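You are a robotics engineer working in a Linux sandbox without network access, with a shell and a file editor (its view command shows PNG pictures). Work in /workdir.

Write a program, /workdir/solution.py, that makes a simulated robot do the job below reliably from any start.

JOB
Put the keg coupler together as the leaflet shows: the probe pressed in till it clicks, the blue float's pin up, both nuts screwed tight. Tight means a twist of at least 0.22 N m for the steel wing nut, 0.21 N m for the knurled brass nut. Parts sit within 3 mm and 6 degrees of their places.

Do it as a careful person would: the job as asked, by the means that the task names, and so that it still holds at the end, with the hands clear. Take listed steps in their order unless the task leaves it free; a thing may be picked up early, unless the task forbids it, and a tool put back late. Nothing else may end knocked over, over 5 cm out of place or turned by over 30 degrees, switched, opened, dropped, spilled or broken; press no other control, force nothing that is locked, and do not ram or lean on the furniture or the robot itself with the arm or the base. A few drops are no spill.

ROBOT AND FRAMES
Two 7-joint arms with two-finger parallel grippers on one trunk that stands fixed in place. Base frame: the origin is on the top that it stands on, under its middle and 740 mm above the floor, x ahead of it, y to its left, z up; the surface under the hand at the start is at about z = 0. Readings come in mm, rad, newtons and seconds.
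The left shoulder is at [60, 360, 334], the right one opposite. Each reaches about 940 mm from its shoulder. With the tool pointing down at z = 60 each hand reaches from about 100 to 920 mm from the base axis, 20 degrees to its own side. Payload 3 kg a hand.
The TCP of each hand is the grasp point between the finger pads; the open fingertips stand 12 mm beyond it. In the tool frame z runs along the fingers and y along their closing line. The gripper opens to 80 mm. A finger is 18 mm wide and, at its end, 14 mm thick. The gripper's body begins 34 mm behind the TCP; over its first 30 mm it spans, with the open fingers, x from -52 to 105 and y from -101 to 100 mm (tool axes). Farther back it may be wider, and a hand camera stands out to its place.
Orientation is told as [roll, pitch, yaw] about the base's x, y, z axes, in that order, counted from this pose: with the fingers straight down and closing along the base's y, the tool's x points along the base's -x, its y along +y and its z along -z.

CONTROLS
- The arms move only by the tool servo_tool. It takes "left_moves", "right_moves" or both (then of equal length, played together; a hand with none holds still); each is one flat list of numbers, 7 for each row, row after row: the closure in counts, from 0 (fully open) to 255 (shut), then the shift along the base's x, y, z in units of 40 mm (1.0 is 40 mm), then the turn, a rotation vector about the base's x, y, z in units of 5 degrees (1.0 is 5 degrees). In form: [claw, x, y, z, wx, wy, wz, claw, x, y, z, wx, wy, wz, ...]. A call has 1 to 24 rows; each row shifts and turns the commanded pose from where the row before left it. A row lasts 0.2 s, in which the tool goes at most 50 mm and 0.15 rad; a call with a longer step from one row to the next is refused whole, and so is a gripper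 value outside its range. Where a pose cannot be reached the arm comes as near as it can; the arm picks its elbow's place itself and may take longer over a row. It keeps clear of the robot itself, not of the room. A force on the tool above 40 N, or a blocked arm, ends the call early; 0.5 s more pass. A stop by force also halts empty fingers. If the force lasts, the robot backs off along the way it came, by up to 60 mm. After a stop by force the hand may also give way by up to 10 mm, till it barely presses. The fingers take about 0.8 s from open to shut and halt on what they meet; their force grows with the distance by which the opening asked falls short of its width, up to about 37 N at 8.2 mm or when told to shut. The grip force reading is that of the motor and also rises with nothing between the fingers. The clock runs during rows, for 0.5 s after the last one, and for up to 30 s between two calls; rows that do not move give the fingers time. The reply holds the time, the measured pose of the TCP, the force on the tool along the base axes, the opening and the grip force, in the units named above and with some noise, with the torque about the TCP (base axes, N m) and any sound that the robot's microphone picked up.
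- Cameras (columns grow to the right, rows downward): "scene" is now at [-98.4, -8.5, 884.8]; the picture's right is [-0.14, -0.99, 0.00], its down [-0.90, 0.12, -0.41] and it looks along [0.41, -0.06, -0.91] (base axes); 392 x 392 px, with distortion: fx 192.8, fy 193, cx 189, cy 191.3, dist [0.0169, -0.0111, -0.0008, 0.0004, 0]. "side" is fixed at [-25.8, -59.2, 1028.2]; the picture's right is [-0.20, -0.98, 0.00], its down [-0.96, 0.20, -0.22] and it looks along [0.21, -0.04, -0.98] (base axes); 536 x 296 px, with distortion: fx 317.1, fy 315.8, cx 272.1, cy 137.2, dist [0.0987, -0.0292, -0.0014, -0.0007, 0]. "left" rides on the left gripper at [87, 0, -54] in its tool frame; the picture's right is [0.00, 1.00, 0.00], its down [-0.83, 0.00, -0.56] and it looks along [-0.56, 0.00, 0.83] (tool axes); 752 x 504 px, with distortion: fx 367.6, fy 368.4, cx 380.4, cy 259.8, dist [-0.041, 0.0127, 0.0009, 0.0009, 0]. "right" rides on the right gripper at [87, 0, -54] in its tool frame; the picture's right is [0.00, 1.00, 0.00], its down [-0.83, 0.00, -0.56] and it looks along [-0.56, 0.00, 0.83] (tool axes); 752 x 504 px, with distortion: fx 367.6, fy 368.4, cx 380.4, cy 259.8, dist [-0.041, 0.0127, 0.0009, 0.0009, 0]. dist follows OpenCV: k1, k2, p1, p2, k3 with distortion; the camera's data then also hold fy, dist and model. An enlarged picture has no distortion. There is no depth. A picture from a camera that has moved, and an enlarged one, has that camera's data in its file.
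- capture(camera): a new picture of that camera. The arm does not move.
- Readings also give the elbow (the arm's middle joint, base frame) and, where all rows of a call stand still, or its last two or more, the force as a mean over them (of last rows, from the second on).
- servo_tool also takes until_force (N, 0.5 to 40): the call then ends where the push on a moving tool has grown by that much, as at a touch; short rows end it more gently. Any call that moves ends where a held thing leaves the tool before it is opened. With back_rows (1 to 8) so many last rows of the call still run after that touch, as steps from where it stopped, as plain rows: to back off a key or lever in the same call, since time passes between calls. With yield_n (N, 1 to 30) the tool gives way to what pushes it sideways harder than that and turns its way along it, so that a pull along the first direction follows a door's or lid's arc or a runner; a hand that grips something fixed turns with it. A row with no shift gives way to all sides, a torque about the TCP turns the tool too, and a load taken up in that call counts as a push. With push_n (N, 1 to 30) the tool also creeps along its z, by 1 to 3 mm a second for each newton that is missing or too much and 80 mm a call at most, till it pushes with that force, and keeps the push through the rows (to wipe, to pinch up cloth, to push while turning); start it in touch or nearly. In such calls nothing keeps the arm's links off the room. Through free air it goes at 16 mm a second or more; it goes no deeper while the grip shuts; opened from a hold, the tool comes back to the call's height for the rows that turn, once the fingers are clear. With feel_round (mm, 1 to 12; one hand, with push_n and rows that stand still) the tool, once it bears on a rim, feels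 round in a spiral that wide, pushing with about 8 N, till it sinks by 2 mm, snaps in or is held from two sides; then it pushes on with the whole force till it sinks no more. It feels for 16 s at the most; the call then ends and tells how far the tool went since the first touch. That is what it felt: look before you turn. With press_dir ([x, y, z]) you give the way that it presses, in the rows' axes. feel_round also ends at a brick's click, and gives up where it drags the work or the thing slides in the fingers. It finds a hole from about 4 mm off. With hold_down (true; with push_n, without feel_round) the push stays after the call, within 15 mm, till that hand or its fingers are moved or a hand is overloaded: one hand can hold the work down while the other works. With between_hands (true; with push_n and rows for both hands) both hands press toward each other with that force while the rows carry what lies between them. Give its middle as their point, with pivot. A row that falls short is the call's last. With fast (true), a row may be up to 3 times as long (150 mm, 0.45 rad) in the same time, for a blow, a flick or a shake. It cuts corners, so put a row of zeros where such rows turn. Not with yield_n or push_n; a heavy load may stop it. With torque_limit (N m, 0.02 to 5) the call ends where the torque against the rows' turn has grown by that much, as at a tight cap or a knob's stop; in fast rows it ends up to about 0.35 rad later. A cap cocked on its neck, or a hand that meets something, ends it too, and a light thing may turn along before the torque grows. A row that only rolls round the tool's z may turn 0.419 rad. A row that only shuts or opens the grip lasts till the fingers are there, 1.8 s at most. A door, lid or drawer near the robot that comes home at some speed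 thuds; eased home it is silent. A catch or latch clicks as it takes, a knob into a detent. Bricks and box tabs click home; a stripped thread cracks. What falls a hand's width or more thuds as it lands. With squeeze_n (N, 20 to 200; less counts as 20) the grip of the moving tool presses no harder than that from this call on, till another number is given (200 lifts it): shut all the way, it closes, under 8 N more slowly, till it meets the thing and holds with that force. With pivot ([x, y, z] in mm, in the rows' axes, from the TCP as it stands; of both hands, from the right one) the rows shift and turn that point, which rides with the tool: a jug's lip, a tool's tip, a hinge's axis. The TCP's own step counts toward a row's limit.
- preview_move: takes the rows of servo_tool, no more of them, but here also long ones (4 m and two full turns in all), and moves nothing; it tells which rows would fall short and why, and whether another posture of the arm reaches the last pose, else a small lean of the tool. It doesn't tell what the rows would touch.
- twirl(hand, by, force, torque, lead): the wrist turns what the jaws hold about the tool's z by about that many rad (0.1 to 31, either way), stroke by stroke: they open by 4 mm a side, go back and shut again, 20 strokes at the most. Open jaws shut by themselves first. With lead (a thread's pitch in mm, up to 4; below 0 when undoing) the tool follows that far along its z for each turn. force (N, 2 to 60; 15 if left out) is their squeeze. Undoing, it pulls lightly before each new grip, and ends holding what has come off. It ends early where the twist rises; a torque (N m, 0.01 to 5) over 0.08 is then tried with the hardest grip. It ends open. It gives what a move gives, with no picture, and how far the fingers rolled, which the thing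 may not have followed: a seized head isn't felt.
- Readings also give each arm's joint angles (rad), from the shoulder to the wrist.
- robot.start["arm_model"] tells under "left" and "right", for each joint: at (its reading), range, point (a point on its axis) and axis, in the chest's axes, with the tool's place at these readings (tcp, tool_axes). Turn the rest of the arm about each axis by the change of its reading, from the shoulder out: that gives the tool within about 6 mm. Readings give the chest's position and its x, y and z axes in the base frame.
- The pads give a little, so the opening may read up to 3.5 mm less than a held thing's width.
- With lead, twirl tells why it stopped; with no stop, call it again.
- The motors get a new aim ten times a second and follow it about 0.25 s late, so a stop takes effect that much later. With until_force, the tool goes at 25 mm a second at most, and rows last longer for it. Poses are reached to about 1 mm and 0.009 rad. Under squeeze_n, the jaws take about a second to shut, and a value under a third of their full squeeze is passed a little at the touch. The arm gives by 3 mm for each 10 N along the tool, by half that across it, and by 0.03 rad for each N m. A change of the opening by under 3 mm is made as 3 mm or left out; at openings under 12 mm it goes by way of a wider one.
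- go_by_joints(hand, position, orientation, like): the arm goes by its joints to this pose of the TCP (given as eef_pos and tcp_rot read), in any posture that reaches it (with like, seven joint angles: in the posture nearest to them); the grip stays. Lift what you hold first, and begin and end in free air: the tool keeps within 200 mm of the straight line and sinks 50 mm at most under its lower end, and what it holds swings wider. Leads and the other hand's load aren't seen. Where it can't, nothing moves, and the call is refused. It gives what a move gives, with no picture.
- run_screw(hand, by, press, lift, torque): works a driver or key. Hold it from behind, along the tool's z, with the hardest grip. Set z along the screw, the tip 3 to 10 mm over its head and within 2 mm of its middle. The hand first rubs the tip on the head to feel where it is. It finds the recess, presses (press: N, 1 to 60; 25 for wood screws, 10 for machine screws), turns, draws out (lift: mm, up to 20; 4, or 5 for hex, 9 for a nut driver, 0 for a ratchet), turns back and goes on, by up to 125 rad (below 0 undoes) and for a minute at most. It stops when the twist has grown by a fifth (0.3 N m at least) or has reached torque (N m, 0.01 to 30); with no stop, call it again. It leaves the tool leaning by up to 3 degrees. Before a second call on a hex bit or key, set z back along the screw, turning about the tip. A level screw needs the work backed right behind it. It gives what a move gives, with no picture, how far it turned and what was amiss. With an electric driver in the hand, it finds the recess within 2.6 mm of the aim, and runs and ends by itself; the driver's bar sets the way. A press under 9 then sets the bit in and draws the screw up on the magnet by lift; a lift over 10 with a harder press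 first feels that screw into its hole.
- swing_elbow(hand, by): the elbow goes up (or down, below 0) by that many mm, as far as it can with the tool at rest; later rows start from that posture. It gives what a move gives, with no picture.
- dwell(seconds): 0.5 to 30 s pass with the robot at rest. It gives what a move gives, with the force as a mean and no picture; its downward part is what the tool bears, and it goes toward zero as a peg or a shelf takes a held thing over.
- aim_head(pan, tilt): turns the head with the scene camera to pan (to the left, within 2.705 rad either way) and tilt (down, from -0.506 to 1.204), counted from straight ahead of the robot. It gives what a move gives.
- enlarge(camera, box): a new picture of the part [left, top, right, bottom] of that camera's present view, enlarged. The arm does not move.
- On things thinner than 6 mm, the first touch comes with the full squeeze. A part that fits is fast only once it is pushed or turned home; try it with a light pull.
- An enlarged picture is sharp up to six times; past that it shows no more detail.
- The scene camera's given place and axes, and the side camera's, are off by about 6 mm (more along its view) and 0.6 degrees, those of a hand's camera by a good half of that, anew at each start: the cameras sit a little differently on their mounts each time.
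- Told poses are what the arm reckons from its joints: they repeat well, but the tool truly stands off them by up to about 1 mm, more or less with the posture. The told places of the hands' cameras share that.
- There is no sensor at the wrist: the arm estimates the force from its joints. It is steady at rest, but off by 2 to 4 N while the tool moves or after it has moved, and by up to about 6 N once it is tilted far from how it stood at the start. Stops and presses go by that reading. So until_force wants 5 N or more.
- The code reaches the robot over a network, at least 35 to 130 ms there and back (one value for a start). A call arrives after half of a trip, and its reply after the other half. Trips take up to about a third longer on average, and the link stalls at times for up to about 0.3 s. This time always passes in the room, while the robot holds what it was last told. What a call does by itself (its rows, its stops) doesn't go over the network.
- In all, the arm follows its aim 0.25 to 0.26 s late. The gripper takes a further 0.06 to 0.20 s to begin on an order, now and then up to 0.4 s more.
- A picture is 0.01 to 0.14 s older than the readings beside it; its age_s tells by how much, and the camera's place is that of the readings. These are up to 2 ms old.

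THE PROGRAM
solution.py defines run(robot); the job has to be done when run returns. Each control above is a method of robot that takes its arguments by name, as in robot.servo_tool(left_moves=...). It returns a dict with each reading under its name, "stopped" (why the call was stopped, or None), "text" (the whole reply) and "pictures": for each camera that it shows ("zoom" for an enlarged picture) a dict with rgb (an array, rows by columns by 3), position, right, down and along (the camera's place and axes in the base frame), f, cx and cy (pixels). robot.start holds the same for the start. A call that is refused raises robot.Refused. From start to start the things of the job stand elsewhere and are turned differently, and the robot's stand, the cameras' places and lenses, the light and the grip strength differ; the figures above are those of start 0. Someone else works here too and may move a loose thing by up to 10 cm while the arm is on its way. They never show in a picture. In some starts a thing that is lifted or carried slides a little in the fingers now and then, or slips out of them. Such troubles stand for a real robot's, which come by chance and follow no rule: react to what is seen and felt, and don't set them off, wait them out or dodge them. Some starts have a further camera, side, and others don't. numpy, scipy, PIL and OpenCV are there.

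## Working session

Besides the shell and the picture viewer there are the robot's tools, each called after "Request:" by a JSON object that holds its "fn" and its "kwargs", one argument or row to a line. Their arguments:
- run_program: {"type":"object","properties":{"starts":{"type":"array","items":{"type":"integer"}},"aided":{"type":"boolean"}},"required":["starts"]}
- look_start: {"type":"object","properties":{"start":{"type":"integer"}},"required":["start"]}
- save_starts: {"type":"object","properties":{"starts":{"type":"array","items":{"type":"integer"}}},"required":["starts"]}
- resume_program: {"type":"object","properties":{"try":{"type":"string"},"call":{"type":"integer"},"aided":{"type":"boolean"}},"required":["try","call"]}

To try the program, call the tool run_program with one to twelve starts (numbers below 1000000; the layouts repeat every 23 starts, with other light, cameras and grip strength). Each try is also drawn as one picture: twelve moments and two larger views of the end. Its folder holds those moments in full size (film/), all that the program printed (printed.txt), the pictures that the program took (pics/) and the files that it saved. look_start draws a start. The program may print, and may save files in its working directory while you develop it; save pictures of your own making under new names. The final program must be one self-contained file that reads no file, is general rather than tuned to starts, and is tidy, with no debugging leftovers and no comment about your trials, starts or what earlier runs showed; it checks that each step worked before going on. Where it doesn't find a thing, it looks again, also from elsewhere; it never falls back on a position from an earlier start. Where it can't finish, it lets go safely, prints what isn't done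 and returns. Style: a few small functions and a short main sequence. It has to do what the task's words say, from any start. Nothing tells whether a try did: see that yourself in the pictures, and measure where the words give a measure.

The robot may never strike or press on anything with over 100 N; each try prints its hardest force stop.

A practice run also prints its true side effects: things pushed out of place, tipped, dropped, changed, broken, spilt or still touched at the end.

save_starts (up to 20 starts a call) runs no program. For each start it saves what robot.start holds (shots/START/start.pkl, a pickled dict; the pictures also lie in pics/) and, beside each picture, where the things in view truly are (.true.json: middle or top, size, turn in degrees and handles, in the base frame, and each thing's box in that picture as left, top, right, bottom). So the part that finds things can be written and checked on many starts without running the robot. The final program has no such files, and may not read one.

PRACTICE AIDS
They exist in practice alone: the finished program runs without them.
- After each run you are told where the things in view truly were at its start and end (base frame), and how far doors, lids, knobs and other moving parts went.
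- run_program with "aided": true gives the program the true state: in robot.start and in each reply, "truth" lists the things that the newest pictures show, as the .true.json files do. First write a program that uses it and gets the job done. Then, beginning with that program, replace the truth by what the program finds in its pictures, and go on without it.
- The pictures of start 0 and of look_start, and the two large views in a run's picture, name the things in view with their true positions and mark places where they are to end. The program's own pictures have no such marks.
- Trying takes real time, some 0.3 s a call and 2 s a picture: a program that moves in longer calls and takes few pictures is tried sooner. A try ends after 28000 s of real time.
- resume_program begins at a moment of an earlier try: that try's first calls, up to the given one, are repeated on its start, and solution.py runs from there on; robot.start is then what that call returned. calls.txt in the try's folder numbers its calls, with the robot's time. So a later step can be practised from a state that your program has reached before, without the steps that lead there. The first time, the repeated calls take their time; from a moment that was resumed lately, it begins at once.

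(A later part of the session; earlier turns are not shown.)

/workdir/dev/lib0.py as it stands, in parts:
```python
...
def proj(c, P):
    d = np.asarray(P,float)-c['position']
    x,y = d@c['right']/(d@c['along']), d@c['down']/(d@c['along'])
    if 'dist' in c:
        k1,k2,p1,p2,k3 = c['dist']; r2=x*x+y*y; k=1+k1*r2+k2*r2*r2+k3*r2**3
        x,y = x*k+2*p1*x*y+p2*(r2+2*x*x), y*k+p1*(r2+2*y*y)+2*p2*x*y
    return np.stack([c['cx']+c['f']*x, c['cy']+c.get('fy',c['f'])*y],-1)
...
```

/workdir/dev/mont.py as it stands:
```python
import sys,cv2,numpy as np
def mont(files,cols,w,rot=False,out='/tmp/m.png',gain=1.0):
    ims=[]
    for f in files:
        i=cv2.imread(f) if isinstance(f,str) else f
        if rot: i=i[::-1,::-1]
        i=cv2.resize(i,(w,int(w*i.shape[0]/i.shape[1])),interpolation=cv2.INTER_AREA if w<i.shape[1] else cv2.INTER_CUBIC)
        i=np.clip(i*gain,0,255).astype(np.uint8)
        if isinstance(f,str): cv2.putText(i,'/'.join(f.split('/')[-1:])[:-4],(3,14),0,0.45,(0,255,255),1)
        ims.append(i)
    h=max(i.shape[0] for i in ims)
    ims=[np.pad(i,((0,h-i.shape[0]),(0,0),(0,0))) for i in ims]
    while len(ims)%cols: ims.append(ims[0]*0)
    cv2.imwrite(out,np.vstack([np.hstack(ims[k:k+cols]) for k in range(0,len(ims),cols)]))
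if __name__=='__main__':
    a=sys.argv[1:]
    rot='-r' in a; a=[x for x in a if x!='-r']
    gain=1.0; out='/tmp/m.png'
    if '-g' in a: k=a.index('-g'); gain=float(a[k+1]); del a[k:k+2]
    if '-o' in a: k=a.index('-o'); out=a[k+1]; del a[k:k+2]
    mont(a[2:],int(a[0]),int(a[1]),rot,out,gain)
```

Request:
{"fn": "run_program", "kwargs": {
  "starts": [13,14,15,16,17,18,19,20,21,22],
  "aided": true
}}

```text
start 13: the program ran to its end; ended at 65 s after 51 calls; force stops 0; side effects: none; picture: runs/010_start13/film.png
truly, at the start (base frame, mm): black seal middle [447.0, 182.0, 28.0], turned 123.0 degrees; steel hose tail middle [349.0, -314.0, 43.0], turned 109.0 degrees; red gas valve middle [254.0, 62.0, 10.0], turned -29.0 degrees; brass hose tail middle [365.0, -361.0, 39.0], turned 109.0 degrees; steel probe middle [188.0, -88.0, 13.0], turned -155.0 degrees; steel wing nut middle [282.0, 256.0, 10.0], turned 113.0 degrees; knurled brass nut middle [261.0, -88.0, 10.0], turned -69.0 degrees; leaflet middle [670.0, -246.0, 133.0], turned -92.0 degrees; beer parts holder middle [420.0, 224.0, 16.0], turned -57.0 degrees; gas parts holder middle [349.0, -314.0, 17.0], turned -71.0 degrees
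truly, at the end (base frame, mm): blue check float middle [331.0, 213.0, 13.0], turned -43.0 degrees; black seal middle [447.0, 182.0, 28.0], turned 123.0 degrees; steel hose tail middle [349.0, -314.0, 43.0], turned 109.0 degrees; red gas valve middle [254.0, 62.0, 10.0], turned -29.0 degrees; brass hose tail middle [365.0, -361.0, 39.0], turned 109.0 degrees; steel probe middle [188.0, -88.0, 13.0], turned -155.0 degrees; steel wing nut middle [282.0, 256.0, 10.0], turned 113.0 degrees; knurled brass nut middle [261.0, -88.0, 10.0], turned -69.0 degrees
left [0.1 0.7 0.1] [ 0.01  0.   -0.01  0.   -0.01 -0.    0.  ] 5.8
right [ 0.5 -0.8  0.3] [-0.02  0.    0.02 -0.    0.01  0.   -0.01] 5.4
left [-0.6  0.   0.5] [-0. -0.  0. -0.  0.  0. -0.] 5.1
right [ 0.3 -0.5 -0.2] [ 0. -0. -0.  0. -0.  0. -0.] 4.0
right [ 0.1 -0.6  0.1] [ 0.01  0.01 -0.01 -0.   -0.01  0.    0.01] 3.8
left [-0.   0.2  0.3] [ 0.03  0.03 -0.03  0.   -0.05  0.    0.04] 11.0
left [-0.1  0.4 -0.3] [ 0.03  0.01 -0.03  0.   -0.02 -0.01  0.02] 2.3
left [-0.3  0.4 -0.1] [ 0.01  0.   -0.01  0.   -0.01 -0.01  0.01] 3.4
left [0.3 0.3 0.2] [ 0.01 -0.   -0.01  0.   -0.01 -0.    0.01] 3.4
right [-0.2 -0.7  0. ] [-0.04 -0.    0.04  0.    0.01 -0.01 -0.01] 24.9
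right [-0.3 -0.5  0.1] [-0.01 -0.    0.01  0.    0.01  0.   -0.01] 2.1
right [ 0.4 -0.3  0.2] [-0. -0. -0. -0.  0. -0. -0.] 3.4
right [-0.2 -0.4 -0.2] [ 0.01 -0.   -0.01  0.   -0.01 -0.    0.01] 3.7

start 14: the program ran to its end; ended at 63 s after 51 calls; force stops 0; side effects: none; picture: runs/010_start14/film.png
truly, at the start (base frame, mm): black seal middle [248.0, 139.0, 28.0], turned 108.0 degrees; steel hose tail middle [214.0, -195.0, 43.0], turned 114.0 degrees; red gas valve middle [331.0, -323.0, 10.0], turned -122.0 degrees; brass hose tail middle [234.0, -241.0, 39.0], turned 114.0 degrees; steel probe middle [393.0, 141.0, 13.0], turned 104.0 degrees; steel wing nut middle [208.0, 39.0, 10.0], turned 68.0 degrees; knurled brass nut middle [360.0, -256.0, 10.0], turned -40.0 degrees; leaflet middle [586.0, -259.0, 133.0], turned -88.0 degrees
truly, at the end (base frame, mm): blue check float middle [317.0, 307.0, 13.0], turned 172.0 degrees; black seal middle [248.0, 139.0, 28.0], turned 108.0 degrees; steel hose tail middle [214.0, -195.0, 43.0], turned 114.0 degrees; red gas valve middle [331.0, -323.0, 10.0], turned -122.0 degrees; brass hose tail middle [234.0, -241.0, 39.0], turned 114.0 degrees; steel probe middle [393.0, 141.0, 13.0], turned 104.0 degrees; steel wing nut middle [208.0, 39.0, 10.0], turned 68.0 degrees; knurled brass nut middle [360.0, -256.0, 10.0], turned -40.0 degrees
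left [ 0.3 -0.2  0.1] [ 0.01  0.   -0.   -0.   -0.01  0.    0.  ] 4.6
right [-0.3  1.   0.2] [-0.02  0.    0.02 -0.    0.01  0.   -0.  ] 4.0
left [ 0.2 -0.6  0.5] [-0.  0.  0. -0.  0.  0. -0.] 4.4
right [ 0.1  0.  -0.5] [ 0.01  0.   -0.01  0.    0.   -0.    0.  ] 4.0
right [-0.3  0.1  0.5] [ 0.01  0.   -0.01 -0.   -0.    0.    0.01] 3.7
left [ 0.1 -0.5  0.3] [ 0.03  0.03 -0.02  0.   -0.05 -0.    0.04] 10.8
left [-0.3  0.5 -0.1] [ 0.03  0.01 -0.02  0.   -0.02 -0.01  0.02] 2.4
left [-0.2  0.1 -0.2] [ 0.01  0.   -0.01  0.   -0.01 -0.    0.01] 3.6
left [-0.4  0.5  0.3] [ 0.01 -0.   -0.01  0.   -0.01 -0.    0.01] 3.4
right [-0.1  0.5  0.2] [-0.04  0.01  0.04 -0.    0.01  0.   -0.01] 25.3
right [-0.2 -0.3  0.4] [-0.   -0.   -0.    0.    0.01  0.   -0.  ] 2.1
right [-0.  -0.1 -0.1] [-0. -0. -0.  0.  0. -0. -0.] 3.5
right [ 0.  -0.2  0.4] [ 0.01  0.   -0.01 -0.   -0.01 -0.    0.01] 3.8

start 15: the program ran to its end; ended at 59 s after 50 calls; force stops 0; side effects: none; picture: runs/010_start15/film.png
truly, at the start (base frame, mm): blue check float middle [381.0, 113.0, 13.0], turned 179.0 degrees; black seal middle [232.0, 186.0, 28.0], turned 81.0 degrees; steel hose tail middle [286.0, -316.0, 43.0], turned 102.0 degrees; red gas valve middle [397.0, -267.0, 10.0], turned -14.0 degrees; brass hose tail middle [296.0, -365.0, 39.0], turned 102.0 degrees; steel probe middle [333.0, 221.0, 13.0], turned 175.0 degrees; steel wing nut middle [163.0, 35.0, 10.0], turned -46.0 degrees; knurled brass nut middle [406.0, -130.0, 10.0], turned 87.0 degrees; leaflet middle [558.0, -243.0, 133.0], turned -88.0 degrees; gas parts holder middle [286.0, -316.0, 17.0], turned -78.0 degrees; black linen tray middle [440.0, -660.0, 18.0], turned -90.0 degrees; beer parts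 holder middle [239.0, 235.0, 16.0], turned -99.0 degrees
truly, at the end (base frame, mm): blue check float middle [381.0, 113.0, 13.0], turned 179.0 degrees; black seal middle [232.0, 186.0, 28.0], turned 81.0 degrees; steel hose tail middle [286.0, -316.0, 43.0], turned 102.0 degrees; red gas valve middle [397.0, -267.0, 10.0], turned -14.0 degrees; brass hose tail middle [296.0, -365.0, 39.0], turned 102.0 degrees; steel probe middle [333.0, 221.0, 13.0], turned 175.0 degrees; steel wing nut middle [163.0, 35.0, 10.0], turned -46.0 degrees; knurled brass nut middle [406.0, -130.0, 10.0], turned 87.0 degrees
left [-0.1  0.3  0.1] [ 0.01 -0.   -0.01  0.   -0.   -0.   -0.  ] 4.1
right [-0.4  0.4 -0.5] [-0.02  0.    0.02 -0.    0.01  0.   -0.  ] 4.4
left [ 0.2 -0.1 -0.5] [ 0.  0. -0. -0. -0.  0.  0.] 4.6
right [0.1 0.5 0. ] [ 0.01 -0.   -0.    0.   -0.   -0.   -0.  ] 3.7
right [ 0.1  0.1 -0.4] [ 0.01  0.   -0.01 -0.   -0.   -0.    0.  ] 3.4
left [ 0.1  0.1 -0.4] [ 0.02  0.03 -0.02  0.   -0.05  0.    0.04] 10.3
left [ 0.   0.  -0.3] [ 0.03  0.01 -0.03  0.   -0.02 -0.01  0.01] 2.3
left [ 0.4  0.4 -0.3] [ 0.01  0.   -0.01  0.   -0.   -0.01  0.  ] 3.3
left [0.2 0.5 0. ] [ 0.01 -0.   -0.01  0.   -0.01 -0.    0.01] 3.4
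right [-0.4  0.5 -0.6] [-0.04  0.    0.04  0.    0.01 -0.01 -0.01] 24.4
right [ 0.  -0.4  0.1] [-0.  0. -0.  0.  0.  0.  0.] 2.0
right [-0.2  0.3  0.4] [-0.    0.    0.01 -0.    0.    0.    0.  ] 3.4
right [-0.1  0.4  0.3] [ 0.01 -0.   -0.   -0.   -0.   -0.    0.01] 3.7

start 16: the program ran to its end; ended at 61 s after 51 calls; force stops 0; side effects: none; picture: runs/010_start16/film.png
truly, at the start (base frame, mm): steel hose tail middle [200.0, -247.0, 43.0], turned 103.0 degrees; red gas valve middle [298.0, -241.0, 10.0], turned 161.0 degrees; brass hose tail middle [212.0, -296.0, 39.0], turned 103.0 degrees; steel probe middle [261.0, 88.0, 13.0], turned -77.0 degrees; steel wing nut middle [165.0, 138.0, 10.0], turned -149.0 degrees; knurled brass nut middle [437.0, -40.0, 10.0], turned 180.0 degrees; leaflet middle [596.0, -237.0, 133.0], turned -87.0 degrees; beer parts holder middle [300.0, 233.0, 16.0], turned -99.0 degrees; gas parts holder middle [200.0, -247.0, 17.0], turned -77.0 degrees
truly, at the end (base frame, mm): blue check float middle [178.0, 237.0, 13.0], turned -59.0 degrees; black seal middle [293.0, 184.0, 28.0], turned 81.0 degrees; steel hose tail middle [200.0, -247.0, 43.0], turned 103.0 degrees; red gas valve middle [298.0, -241.0, 10.0], turned 161.0 degrees; brass hose tail middle [212.0, -296.0, 39.0], turned 103.0 degrees; steel probe middle [261.0, 88.0, 13.0], turned -77.0 degrees; steel wing nut middle [165.0, 138.0, 10.0], turned -149.0 degrees; knurled brass nut middle [437.0, -40.0, 10.0], turned 180.0 degrees
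left [ 0.3 -0.1  0.5] [ 0.01  0.   -0.01 -0.   -0.01  0.    0.01] 4.0
right [0.3 0.3 0.3] [-0.02  0.    0.02 -0.    0.01  0.   -0.01] 3.6
left [ 0.3 -0.3  0.2] [-0.    0.    0.01 -0.   -0.    0.    0.  ] 4.2
right [-0.2  0.7  0.5] [-0. -0.  0.  0.  0. -0. -0.] 3.8
right [ 0.2 -0.5  0.1] [ 0.01 -0.   -0.01  0.   -0.01 -0.    0.01] 3.5
left [ 0.4  0.1 -0.2] [ 0.03  0.03 -0.03  0.   -0.05 -0.    0.03] 10.6
left [-0.4  0.1 -0.4] [ 0.03  0.01 -0.03  0.   -0.02 -0.01  0.02] 2.3
left [-0.1  0.   0.2] [ 0.01  0.   -0.01 -0.   -0.01 -0.    0.01] 3.4
left [-0.5  0.5  0. ] [ 0.01 -0.   -0.01  0.   -0.01  0.    0.01] 3.4
right [-0.2  0.6  0. ] [-0.04  0.    0.03  0.    0.01 -0.01 -0.01] 24.8
right [ 0.1 -0.  -0.2] [-0.01 -0.    0.01 -0.    0.01  0.   -0.  ] 2.0
right [ 0.2 -0.   0.1] [ 0.   -0.   -0.01 -0.   -0.    0.   -0.  ] 3.5
right [-0.2 -0.3  0.2] [ 0.01 -0.   -0.01  0.   -0.01 -0.    0.01] 3.7

start 17: the program ran to its end; ended at 57 s after 49 calls; force stops 0; side effects: none; picture: runs/010_start17/film.png
truly, at the start (base frame, mm): black seal middle [259.0, 183.0, 28.0], turned 104.0 degrees; steel hose tail middle [130.0, -150.0, 43.0], turned 105.0 degrees; red gas valve middle [290.0, -235.0, 10.0], turned 149.0 degrees; brass hose tail middle [143.0, -199.0, 39.0], turned 105.0 degrees; steel probe middle [174.0, 205.0, 13.0], turned 56.0 degrees; steel wing nut middle [235.0, -193.0, 10.0], turned -116.0 degrees; knurled brass nut middle [337.0, -273.0, 10.0], turned 90.0 degrees; beer parts holder middle [247.0, 232.0, 16.0], turned -76.0 degrees; leaflet middle [603.0, -253.0, 133.0], turned -82.0 degrees; gas parts holder middle [130.0, -150.0, 17.0], turned -75.0 degrees; black linen tray middle [440.0, -660.0, 18.0], turned -90.0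 degrees
truly, at the end (base frame, mm): blue check float middle [164.0, 169.0, 13.0], turned 113.0 degrees; black seal middle [259.0, 183.0, 28.0], turned 104.0 degrees; steel hose tail middle [130.0, -150.0, 43.0], turned 105.0 degrees; red gas valve middle [290.0, -235.0, 10.0], turned 149.0 degrees; brass hose tail middle [143.0, -199.0, 39.0], turned 105.0 degrees; steel probe middle [174.0, 205.0, 13.0], turned 56.0 degrees; steel wing nut middle [235.0, -193.0, 10.0], turned -116.0 degrees; knurled brass nut middle [337.0, -273.0, 10.0], turned 90.0 degrees
left [-0.7  0.  -0.4] [ 0.01  0.   -0.    0.    0.   -0.    0.  ] 2.5
right [0.1 0.3 0.2] [-0.02  0.    0.02 -0.    0.01  0.   -0.01] 4.3
left [-0.1 -0.5 -0.6] [-0.   -0.    0.01  0.   -0.   -0.    0.  ] 4.5
right [ 0.  -0.4  0. ] [ 0.01 -0.   -0.   -0.   -0.01  0.   -0.  ] 3.8
right [ 0.1 -0.2 -0.1] [ 0.01 -0.   -0.    0.   -0.   -0.    0.  ] 3.4
left [ 0.1 -0.1  0.1] [ 0.02  0.02 -0.02  0.   -0.05 -0.    0.04] 10.4
left [-0.5 -0.4  0.3] [ 0.03  0.01 -0.03  0.   -0.02 -0.    0.02] 2.3
left [ 0.2 -0.5  0.2] [ 0.01  0.01 -0.01 -0.   -0.01 -0.    0.01] 3.3
left [-0.3  0.2  0.1] [ 0.01 -0.   -0.01  0.   -0.   -0.    0.  ] 3.4
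right [0.3 0.4 0.1] [-0.04  0.    0.04  0.    0.01 -0.01 -0.01] 24.4
right [-0.4 -0.1  0.5] [-0.   -0.    0.01 -0.    0.01  0.01 -0.  ] 2.0
right [-0.3 -0.1 -0.3] [-0.   -0.    0.01  0.    0.   -0.   -0.  ] 3.4
right [0.2 0.1 0.3] [ 0.01 -0.   -0.   -0.   -0.01 -0.    0.  ] 3.7

start 18: the program ran to its end; ended at 63 s after 51 calls; force stops 0; side effects: none; picture: runs/010_start18/film.png
truly, at the start (base frame, mm): black seal middle [211.0, 151.0, 28.0], turned 76.0 degrees; steel hose tail middle [291.0, -301.0, 43.0], turned 96.0 degrees; red gas valve middle [374.0, -235.0, 10.0], turned -155.0 degrees; brass hose tail middle [296.0, -350.0, 39.0], turned 96.0 degrees; steel probe middle [436.0, 88.0, 13.0], turned 16.0 degrees; steel wing nut middle [20.0, 155.0, 10.0], turned 118.0 degrees; knurled brass nut middle [190.0, -89.0, 10.0], turned -172.0 degrees; black linen tray middle [440.0, -660.0, 18.0], turned -90.0 degrees; leaflet middle [599.0, -235.0, 133.0], turned -87.0 degrees; gas parts holder middle [291.0, -301.0, 17.0], turned -84.0 degrees; beer parts holder middle [223.0, 200.0, 16.0], turned -104.0 degrees
truly, at the end (base frame, mm): blue check float middle [143.0, 155.0, 13.0], turned -89.0 degrees; black seal middle [211.0, 151.0, 28.0], turned 76.0 degrees; steel hose tail middle [291.0, -301.0, 43.0], turned 96.0 degrees; red gas valve middle [374.0, -235.0, 10.0], turned -155.0 degrees; brass hose tail middle [296.0, -350.0, 39.0], turned 96.0 degrees; steel probe middle [436.0, 88.0, 13.0], turned 16.0 degrees; steel wing nut middle [20.0, 155.0, 10.0], turned 118.0 degrees; knurled brass nut middle [190.0, -89.0, 10.0], turned -172.0 degrees
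left [ 0.2 -0.1 -0.5] [ 0.01  0.   -0.01  0.   -0.01 -0.    0.  ] 4.2
right [-0.1  0.1 -0.1] [-0.02  0.    0.02 -0.    0.01  0.   -0.01] 6.9
left [0.  0.1 0.3] [-0. -0.  0.  0. -0. -0.  0.] 5.8
right [0.2 0.  0. ] [ 0.01 -0.   -0.01  0.   -0.   -0.    0.  ] 4.1
right [ 0.  -0.4 -0.1] [ 0.01 -0.   -0.01  0.   -0.   -0.    0.01] 3.9
left [ 0.2 -0.1  0.1] [ 0.03  0.03 -0.03 -0.   -0.05  0.    0.03] 11.0
left [ 0.5 -0.3  0.1] [ 0.03  0.01 -0.03  0.   -0.02 -0.    0.02] 2.4
left [-0.2  0.  -0.2] [ 0.02  0.   -0.01  0.   -0.01 -0.01  0.01] 3.4
left [-0.1  0.3  0.2] [ 0.02 -0.   -0.01  0.   -0.01 -0.    0.01] 3.4
right [-0.  -0.  -0.6] [-0.04 -0.    0.03  0.    0.01 -0.01 -0.  ] 25.5
right [-0.1 -0.3 -0.2] [-0.   -0.    0.    0.01  0.01 -0.01  0.  ] 2.2
right [0.4 0.1 0.6] [-0.01 -0.    0.01 -0.    0.01  0.   -0.  ] 3.5
right [-0.3 -0.2  0.2] [ 0.01 -0.   -0.01  0.   -0.01  0.    0.01] 3.8

start 19: the program ran to its end; ended at 60 s after 51 calls; force stops 0; side effects: none; picture: runs/010_start19/film.png
truly, at the start (base frame, mm): black seal middle [127.0, 10.0, 28.0], turned 79.0 degrees; steel hose tail middle [161.0, -210.0, 43.0], turned 82.0 degrees; red gas valve middle [206.0, 60.0, 10.0], turned -152.0 degrees; brass hose tail middle [154.0, -260.0, 39.0], turned 82.0 degrees; steel probe middle [343.0, 125.0, 13.0], turned -3.0 degrees; steel wing nut middle [428.0, -24.0, 10.0], turned 110.0 degrees; knurled brass nut middle [212.0, -41.0, 10.0], turned 117.0 degrees; leaflet middle [598.0, -240.0, 133.0], turned -94.0 degrees; black linen tray middle [440.0, -660.0, 18.0], turned -90.0 degrees
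truly, at the end (base frame, mm): blue check float middle [231.0, -108.0, 13.0], turned 7.0 degrees; black seal middle [127.0, 10.0, 28.0], turned 79.0 degrees; steel hose tail middle [161.0, -210.0, 43.0], turned 82.0 degrees; red gas valve middle [206.0, 60.0, 10.0], turned -152.0 degrees; brass hose tail middle [154.0, -260.0, 39.0], turned 82.0 degrees; steel probe middle [343.0, 125.0, 13.0], turned -3.0 degrees; steel wing nut middle [428.0, -24.0, 10.0], turned 110.0 degrees; knurled brass nut middle [212.0, -41.0, 10.0], turned 117.0 degrees
left [ 0.1  0.4 -0.3] [ 0.01  0.   -0.01  0.   -0.01 -0.    0.01] 3.6
right [-0.3  0.  -0.2] [-0.02 -0.    0.02  0.    0.01  0.   -0.01] 6.7
left [ 0.1 -0.1  0.1] [-0.01 -0.    0.01  0.    0.   -0.    0.  ] 5.6
right [-0.1  0.   0.4] [ 0. -0. -0.  0. -0. -0.  0.] 3.8
right [-0.1 -0.4  0. ] [ 0.01 -0.   -0.01  0.   -0.    0.    0.01] 3.4
left [0.5 0.2 0.1] [ 0.02  0.02 -0.02  0.   -0.05 -0.    0.04] 10.5
left [-0.4  0.4  0.1] [ 0.03  0.01 -0.03  0.   -0.02 -0.01  0.02] 2.3
left [-0.3  0.5 -0.2] [ 0.01  0.   -0.01  0.   -0.01 -0.01  0.01] 3.3
left [-0.1  0.1  0. ] [ 0.02 -0.   -0.01  0.   -0.01 -0.    0.01] 3.4
right [-0.8 -0.  -0.4] [-0.03  0.    0.03  0.    0.01 -0.01 -0.01] 24.5
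right [ 0.4 -0.  -0.1] [-0.   -0.    0.    0.    0.01 -0.01 -0.  ] 2.0
right [0.2 0.5 0.2] [ 0.    0.    0.   -0.   -0.01 -0.    0.01] 3.4
right [ 0.1 -0.4 -0.1] [ 0.01 -0.   -0.01  0.   -0.01  0.    0.01] 3.8

start 20: the program ran to its end; ended at 61 s after 51 calls; force stops 0; side effects: none; picture: runs/010_start20/film.png
truly, at the start (base frame, mm): steel hose tail middle [165.0, -224.0, 43.0], turned 89.0 degrees; red gas valve middle [368.0, -182.0, 10.0], turned -76.0 degrees; brass hose tail middle [164.0, -274.0, 39.0], turned 89.0 degrees; steel probe middle [380.0, 92.0, 13.0], turned 68.0 degrees; steel wing nut middle [143.0, 27.0, 10.0], turned 140.0 degrees; knurled brass nut middle [233.0, -168.0, 10.0], turned -50.0 degrees; leaflet middle [609.0, -237.0, 133.0], turned -88.0 degrees; beer parts holder middle [246.0, 166.0, 16.0], turned -72.0 degrees; black linen tray middle [440.0, -660.0, 18.0], turned -90.0 degrees; gas parts holder middle [165.0, -224.0, 17.0], turned -91.0 degrees
truly, at the end (base frame, mm): blue check float middle [153.0, 214.0, 13.0], turned -49.0 degrees; black seal middle [261.0, 118.0, 28.0], turned 108.0 degrees; steel hose tail middle [165.0, -224.0, 43.0], turned 89.0 degrees; red gas valve middle [368.0, -182.0, 10.0], turned -76.0 degrees; brass hose tail middle [164.0, -274.0, 39.0], turned 89.0 degrees; steel probe middle [380.0, 92.0, 13.0], turned 68.0 degrees; steel wing nut middle [143.0, 27.0, 10.0], turned 140.0 degrees; knurled brass nut middle [233.0, -168.0, 10.0], turned -50.0 degrees
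left [-0.1 -0.5  0.4] [ 0.01  0.   -0.01 -0.   -0.01  0.    0.01] 5.6
right [-0.7  0.4 -0.2] [-0.02 -0.    0.02 -0.    0.01  0.   -0.01] 5.4
left [-0.4 -0.2  0.1] [-0.01 -0.    0.01 -0.    0.    0.   -0.  ] 4.4
right [0.1 0.1 0.1] [ 0.01 -0.   -0.01  0.   -0.   -0.    0.  ] 3.8
right [ 0.2 -0.4 -0.1] [ 0.01 -0.   -0.01  0.   -0.   -0.    0.01] 3.4
left [0.3 0.1 0. ] [ 0.03  0.02 -0.03  0.   -0.05 -0.01  0.03] 10.4
left [-0.3  0.3 -0. ] [ 0.03  0.01 -0.03  0.   -0.02 -0.    0.01] 2.3
left [-0.  -0.4 -0.3] [ 0.01  0.   -0.01  0.   -0.   -0.01  0.01] 3.4
left [ 0.2  0.3 -0.4] [ 0.01  0.   -0.01  0.   -0.01 -0.    0.  ] 3.4
right [ 0.1  0.2 -0.3] [-0.04  0.    0.04  0.    0.01 -0.01 -0.01] 24.5
right [0.3 0.4 0.2] [-0.   -0.    0.    0.    0.01 -0.   -0.  ] 2.0
right [-0.1  0.4 -0.6] [-0.01 -0.    0.01  0.    0.01 -0.   -0.  ] 3.4
right [-0.3 -0.3 -0.3] [ 0.01 -0.   -0.01  0.   -0.   -0.    0.  ] 3.7

start 21: the program ran to its end; ended at 60 s after 49 calls; force stops 0; side effects: none; picture: runs/010_start21/film.png
truly, at the start (base frame, mm): blue check float middle [166.0, 213.0, 13.0], turned 151.0 degrees; black seal middle [134.0, 62.0, 28.0], turned 98.0 degrees; steel hose tail middle [295.0, -271.0, 43.0], turned 75.0 degrees; red gas valve middle [381.0, -250.0, 10.0], turned 33.0 degrees; brass hose tail middle [282.0, -320.0, 39.0], turned 75.0 degrees; steel probe middle [389.0, 46.0, 15.0], turned 109.0 degrees; steel wing nut middle [220.0, -61.0, 10.0], turned 158.0 degrees; knurled brass nut middle [110.0, -51.0, 10.0], turned 70.0 degrees; leaflet middle [585.0, -264.0, 133.0], turned -83.0 degrees; black linen tray middle [440.0, -660.0, 18.0], turned -90.0 degrees; gas parts holder middle [295.0, -271.0, 17.0], turned -105.0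 degrees; beer parts holder middle [127.0, 111.0, 16.0], turned -82.0 degrees
truly, at the end (base frame, mm): blue check float middle [166.0, 213.0, 13.0], turned 151.0 degrees; black seal middle [134.0, 62.0, 28.0], turned 98.0 degrees; steel hose tail middle [295.0, -271.0, 43.0], turned 75.0 degrees; red gas valve middle [381.0, -250.0, 10.0], turned 33.0 degrees; brass hose tail middle [282.0, -320.0, 39.0], turned 75.0 degrees; steel probe middle [389.0, 46.0, 15.0], turned 109.0 degrees; steel wing nut middle [220.0, -61.0, 10.0], turned 158.0 degrees; knurled brass nut middle [110.0, -51.0, 10.0], turned 70.0 degrees
left [-0.3  0.1  0. ] [ 0.01  0.   -0.01 -0.   -0.   -0.    0.  ] 3.7
right [ 0.7  0.3 -0.3] [-0.02  0.    0.02 -0.    0.01  0.   -0.01] 5.2
left [ 0.3 -0.4 -0.2] [-0.  0.  0. -0.  0. -0.  0.] 5.4
right [ 0.7 -0.5  0.2] [-0.01 -0.    0.01  0.    0.   -0.   -0.  ] 4.0
right [ 0.4 -0.9 -0.3] [ 0.01  0.   -0.01 -0.   -0.01 -0.    0.01] 3.6
left [0.5 0.  0.1] [ 0.02  0.02 -0.02  0.   -0.04 -0.    0.03] 10.6
left [ 0.2 -0.4 -0.5] [ 0.03  0.02 -0.03  0.   -0.02 -0.01  0.02] 2.3
left [-0.2  0.5 -0.1] [ 0. -0. -0.  0. -0. -0.  0.] 3.4
left [-0.2 -0.1  0.2] [ 0.01 -0.   -0.01  0.   -0.   -0.    0.  ] 3.4
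right [ 0.3  0.4 -0.1] [-0.04  0.    0.03  0.    0.01 -0.01 -0.01] 24.8
right [ 0.2 -0.   0.1] [-0.    0.    0.    0.    0.01  0.   -0.  ] 2.0
right [ 0.6 -0.7  0.2] [-0. -0. -0.  0.  0.  0. -0.] 3.6
right [-0.4 -0.6  0.6] [ 0.01 -0.   -0.01  0.   -0.01 -0.    0.01] 3.8

start 22: the program ran to its end; ended at 61 s after 51 calls; force stops 0; side effects: none; picture: runs/010_start22/film.png
truly, at the start (base frame, mm): steel hose tail middle [205.0, -163.0, 43.0], turned 117.0 degrees; red gas valve middle [367.0, -170.0, 10.0], turned 125.0 degrees; brass hose tail middle [228.0, -207.0, 39.0], turned 117.0 degrees; steel probe middle [472.0, -74.0, 13.0], turned 14.0 degrees; steel wing nut middle [417.0, 252.0, 10.0], turned -175.0 degrees; knurled brass nut middle [509.0, 29.0, 10.0], turned 51.0 degrees; leaflet middle [643.0, -248.0, 133.0], turned -96.0 degrees; beer parts holder middle [248.0, 96.0, 16.0], turned -67.0 degrees
truly, at the end (base frame, mm): blue check float middle [224.0, 226.0, 13.0], turned 39.0 degrees; black seal middle [268.0, 50.0, 28.0], turned 113.0 degrees; steel hose tail middle [205.0, -163.0, 43.0], turned 117.0 degrees; red gas valve middle [367.0, -170.0, 10.0], turned 125.0 degrees; brass hose tail middle [228.0, -207.0, 39.0], turned 117.0 degrees; steel probe middle [472.0, -74.0, 13.0], turned 14.0 degrees; steel wing nut middle [417.0, 252.0, 10.0], turned -175.0 degrees; knurled brass nut middle [509.0, 29.0, 10.0], turned 51.0 degrees
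left [ 0.1  0.  -0.5] [ 0.01  0.   -0.   -0.   -0.01 -0.    0.01] 4.4
right [-0.1  0.6 -0.2] [-0.02  0.    0.02 -0.    0.01  0.   -0.01] 3.7
left [-0.2 -0.1  0. ] [-0.    0.    0.01 -0.   -0.    0.   -0.  ] 4.2
right [0.4 0.2 0. ] [ 0.01  0.   -0.   -0.   -0.   -0.   -0.  ] 3.8
right [ 0.  -0.4 -0.2] [ 0.01 -0.   -0.01  0.   -0.   -0.    0.  ] 3.7
left [ 0.6 -0.3 -0.1] [ 0.02  0.03 -0.02 -0.   -0.04  0.    0.03] 10.6
left [ 0.2 -0.2 -0.3] [ 0.03  0.01 -0.03  0.   -0.02 -0.01  0.02] 2.3
left [ 0.1 -0.1  0.2] [ 0.01  0.01 -0.01 -0.   -0.01 -0.    0.  ] 3.4
left [0.1 0.  0.3] [ 0.01 -0.   -0.01 -0.   -0.01 -0.    0.01] 3.4
right [0.2 0.6 0. ] [-0.04  0.    0.04 -0.    0.01 -0.01 -0.01] 24.5
right [-0.1 -0.  -0.4] [-0.  0. -0.  0.  0. -0. -0.] 2.1
right [0.3 0.1 0. ] [-0.01  0.    0.01 -0.    0.    0.    0.  ] 3.4
right [-0.3  0.1  0.1] [ 0.01 -0.   -0.    0.   -0.01 -0.    0.01] 3.8
```

```bash
cd /workdir; mkdir -p data; cat > dev/mkdata.py <<'E'
import pickle,glob,json,numpy as np,sys,time,cv2
from scipy.optimize import least_squares
from scipy.ndimage import map_coordinates
from scipy.spatial.transform import Rotation as Rot
sys.path.insert(0,'/workdir/dev')
from lib0 import proj
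np.set_printoptions(precision=2,suppress=True,linewidth=200)
X,Y=np.meshgrid(np.arange(50,600,1.),np.arange(-380,380,1.),indexing='ij')
G=np.stack([X,Y,X*0],-1)
def cpose(c):
    M=np.stack([c['right'],c['down'],c['along']],1); return Rot.from_matrix(M).as_matrix(), np.array(c['position'])
def rect(c,M,p):
    c=dict(c,position=p,right=M[:,0],down=M[:,1],along=M[:,2])
    uv=proj(c,G).astype(np.float32)
    rgb=cv2.remap(c['rgb'],uv[...,0],uv[...,1],cv2.INTER_CUBIC).astype(np.float32)
    ok=(rgb[...,0]>1.3*rgb[...,2]+5)&((G-c['position'])@c['along']>50)&(np.linalg.norm(G-c['position'],axis=-1)<600)
    ok=cv2.erode(cv2.medianBlur(ok.astype(np.uint8),9),np.ones((25,25)))
    return np.log(rgb.mean(2)+5),ok
def solve(log):
    ps=[cpose(c) for c in log]; rs=[rect(c,*p) for c,p in zip(log,ps)]
    ok=np.array([r[1][::4,::4].ravel()>0 for r in rs]); keep=ok.sum(0)>=2; ok=ok[:,keep]; P=G[::4,::4].reshape(-1,3)[keep]
    def res(d,ims):
        Q=P.copy(); Q[:,2]=d[6]; V=np.zeros(ok.shape)
        for k,((M,p),im) in enumerate(zip(ps,ims)):
            D=(Q[ok[k]]-p-M@d[:3])@(M@Rot.from_rotvec(d[3:6]/300).as_matrix()@M.T)
            S=p-D*(p[2]/D[:,2:])
            V[k,ok[k]]=map_coordinates(im,[S[:,0]-50,S[:,1]+380],order=1)
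        return (V-V.sum(0)/ok.sum(0))[ok]
    d=np.zeros(7)
    for s in (5,2.5,1.2):
        ims=[]
        for g,_ in rs:
            hp=cv2.GaussianBlur(g,(0,0),s)-cv2.GaussianBlur(g,(0,0),3*s)
            ims.append(hp/np.sqrt(cv2.GaussianBlur(hp*hp,(0,0),10)+1e-4))
        r=least_squares(lambda x:res(x-100,ims),d+100,loss='cauchy',f_scale=0.3,diff_step=1e-3,max_nfev=10,xtol=1e-4); d=r.x-100
    return d,np.median(abs(r.fun))
for s in range(23):
    f=[g for k in ('008','009','010') for g in glob.glob(f'runs/{k}_start{s}/log.pkl')][0]
    log=pickle.load(open(f,'rb')); truth={}
    for c in log:
        for t in c.pop('truth') or []: truth[t['name']]=t
    for g in glob.glob(f'shots/{s}/pics/*.true.json'):
        for t in json.load(open(g))['things']: truth.setdefault(t['name'],t)
    cal={}
    for n in ('left','right'):
        cal[n],m=solve([c for c in log if c['cam']==n and c['tag'] in('ahead','down','cal')])
        print(s,n,cal[n],round(m,3),len(truth),flush=True)
    pickle.dump(dict(log=log,truth=truth,cal=cal),open(f'data/{s}.pkl','wb'))
E
OMP_NUM_THREADS=1 python3 dev/mkdata.py; cat > /tmp/a.py <<'E'
import sys; sys.path.insert(0,'/workdir/dev')
import pickle,cv2,numpy as np
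from mont import mont
ims=[]
for s in (0,3,10):
    d=pickle.load(open(f'/workdir/data/{s}.pkl','rb'))
    for t in ('fl','fr','fm'):
        c=[c for c in d['log'] if c['tag']==t and c['cam']=='left'][0]; ims.append(c['rgb'][...,::-1].copy())
mont(ims,3,640,out='/tmp/m1.png',gain=1.3)
E
python3 /tmp/a.py
```

```text
0 left [-3.35  6.71  2.76  0.28  2.48  0.95  2.54] 0.089 11
0 right [-1.86  1.77 -0.79  1.2  -0.9  -0.45  2.17] 0.124 11
1 left [ 2.26  1.18  3.03 -0.47 -0.87  0.53 -1.5 ] 0.095 11
1 right [ 1.67 -1.59 -5.22  1.55 -0.68  0.14  4.23] 0.089 11
2 left [-1.06  0.63  1.66  1.24  1.58 -0.43  1.67] 0.086 12
2 right [ 0.57 -0.85  2.58  0.23 -0.76 -0.63  1.16] 0.122 12
3 left [ 1.85 -0.16  6.14  0.01 -0.77  1.19 -2.14] 0.089 12
3 right [-0.07  3.69 -1.81  3.57  0.51  0.05  3.15] 0.089 12
4 left [-1.55  1.99  1.39  0.83 -0.42 -1.96 -0.28] 0.102 12
4 right [ 0.11  3.32  3.14 -0.16  1.21  0.11 -1.32] 0.089 12
5 left [ 1.31  1.04 -0.35 -0.63 -0.53  0.71  0.39] 0.087 12
5 right [ 2.76  2.18 -3.02 -0.03  0.27  1.82  2.47] 0.077 12
6 left [-2.56  1.28  4.04 -0.09  0.94  0.82 -0.69] 0.073 11
6 right [ 1.01  0.14 -1.33 -1.25  2.32 -2.22  2.5 ] 0.064 11
7 left [-1.7   1.03  2.5   0.59  1.31 -0.63 -1.1 ] 0.06 13
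7 right [-1.26  3.53  4.86  1.02 -2.44  0.16  0.31] 0.097 13
8 left [1.98 0.71 0.22 0.52 1.95 0.17 0.91] 0.104 12
8 right [-0.66  1.61 -3.03 -1.2   0.3   0.06  2.08] 0.065 12
9 left [-0.77  0.78  3.7   1.05 -0.33 -0.26 -1.63] 0.107 11
9 right [-2.65  0.72  2.08 -0.96  0.53  1.33  2.1 ] 0.115 11
10 left [-0.76 -0.94  1.93  0.31 -1.53  0.41 -1.08] 0.096 11
10 right [-0.59  0.28  3.32 -0.94  0.13  1.5   0.37] 0.147 11
11 left [-3.06  1.31 -2.31  2.78 -1.37 -1.19  2.82] 0.104 11
11 right [ 4.2   5.08  1.41  0.73 -0.54 -0.41  0.98] 0.087 11
12 left [-2.09  2.82 -8.14  0.22  2.11  1.36  3.32] 0.076 12
12 right [ 1.18  0.27  2.08 -0.46  0.    0.9   1.03] 0.095 12
13 left [ 1.3   2.2   1.93 -0.86 -0.13  1.58 -0.77] 0.116 11
13 right [ 1.33  1.32 -1.27  1.66 -2.72 -1.58  1.8 ] 0.092 11
14 left [ 0.2  -0.16 -2.63  2.66  0.04  1.43  0.4 ] 0.065 11
14 right [ 3.01  1.27 -0.05 -0.85 -0.75  0.32  0.75] 0.096 11
15 left [-4.39  2.59 -1.8   0.22  0.6  -0.01  1.29] 0.085 12
15 right [-0.56  4.05 -1.89  2.45  1.58 -1.1   2.68] 0.13 12
16 left [ 4.33  2.98 -2.28 -0.07 -1.3  -0.43 -0.55] 0.1 11
16 right [-0.88  2.16 -2.92 -1.95  0.75 -0.51  2.1 ] 0.089 11
17 left [-2.22  0.94 -4.71  2.74 -1.14 -0.76  2.09] 0.062 12
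17 right [ 2.56 -0.3  -3.18 -1.01  0.32 -0.09  1.13] 0.063 12
18 left [-1.08 -0.85  0.43  1.25  1.13  0.18  1.52] 0.098 12
18 right [ 2.92 -0.96 -2.31 -0.22  1.46 -0.45  1.14] 0.063 12
19 left [ 5.09  4.    4.31 -0.62 -0.23 -0.02  0.17] 0.067 12
19 right [ 0.38  2.35 -2.87  1.24  1.79 -0.09  0.02] 0.077 12
20 left [-6.33  0.59  2.55  1.06 -1.28 -0.12 -0.29] 0.095 12
20 right [-3.43  4.28 -3.96  1.63  0.02 -1.17  4.48] 0.089 12
21 left [ 0.31  0.56  5.66  1.01 -0.53 -0.42 -0.28] 0.126 12
21 right [ 0.23  2.81  4.72  0.5   0.63 -1.94  0.04] 0.081 12
22 left [ 4.3   2.    2.48  0.81 -1.81 -0.26 -1.08] 0.1 11
22 right [-1.02 -0.93 -0.06  0.12 -0.28  0.6   2.82] 0.089 11
```

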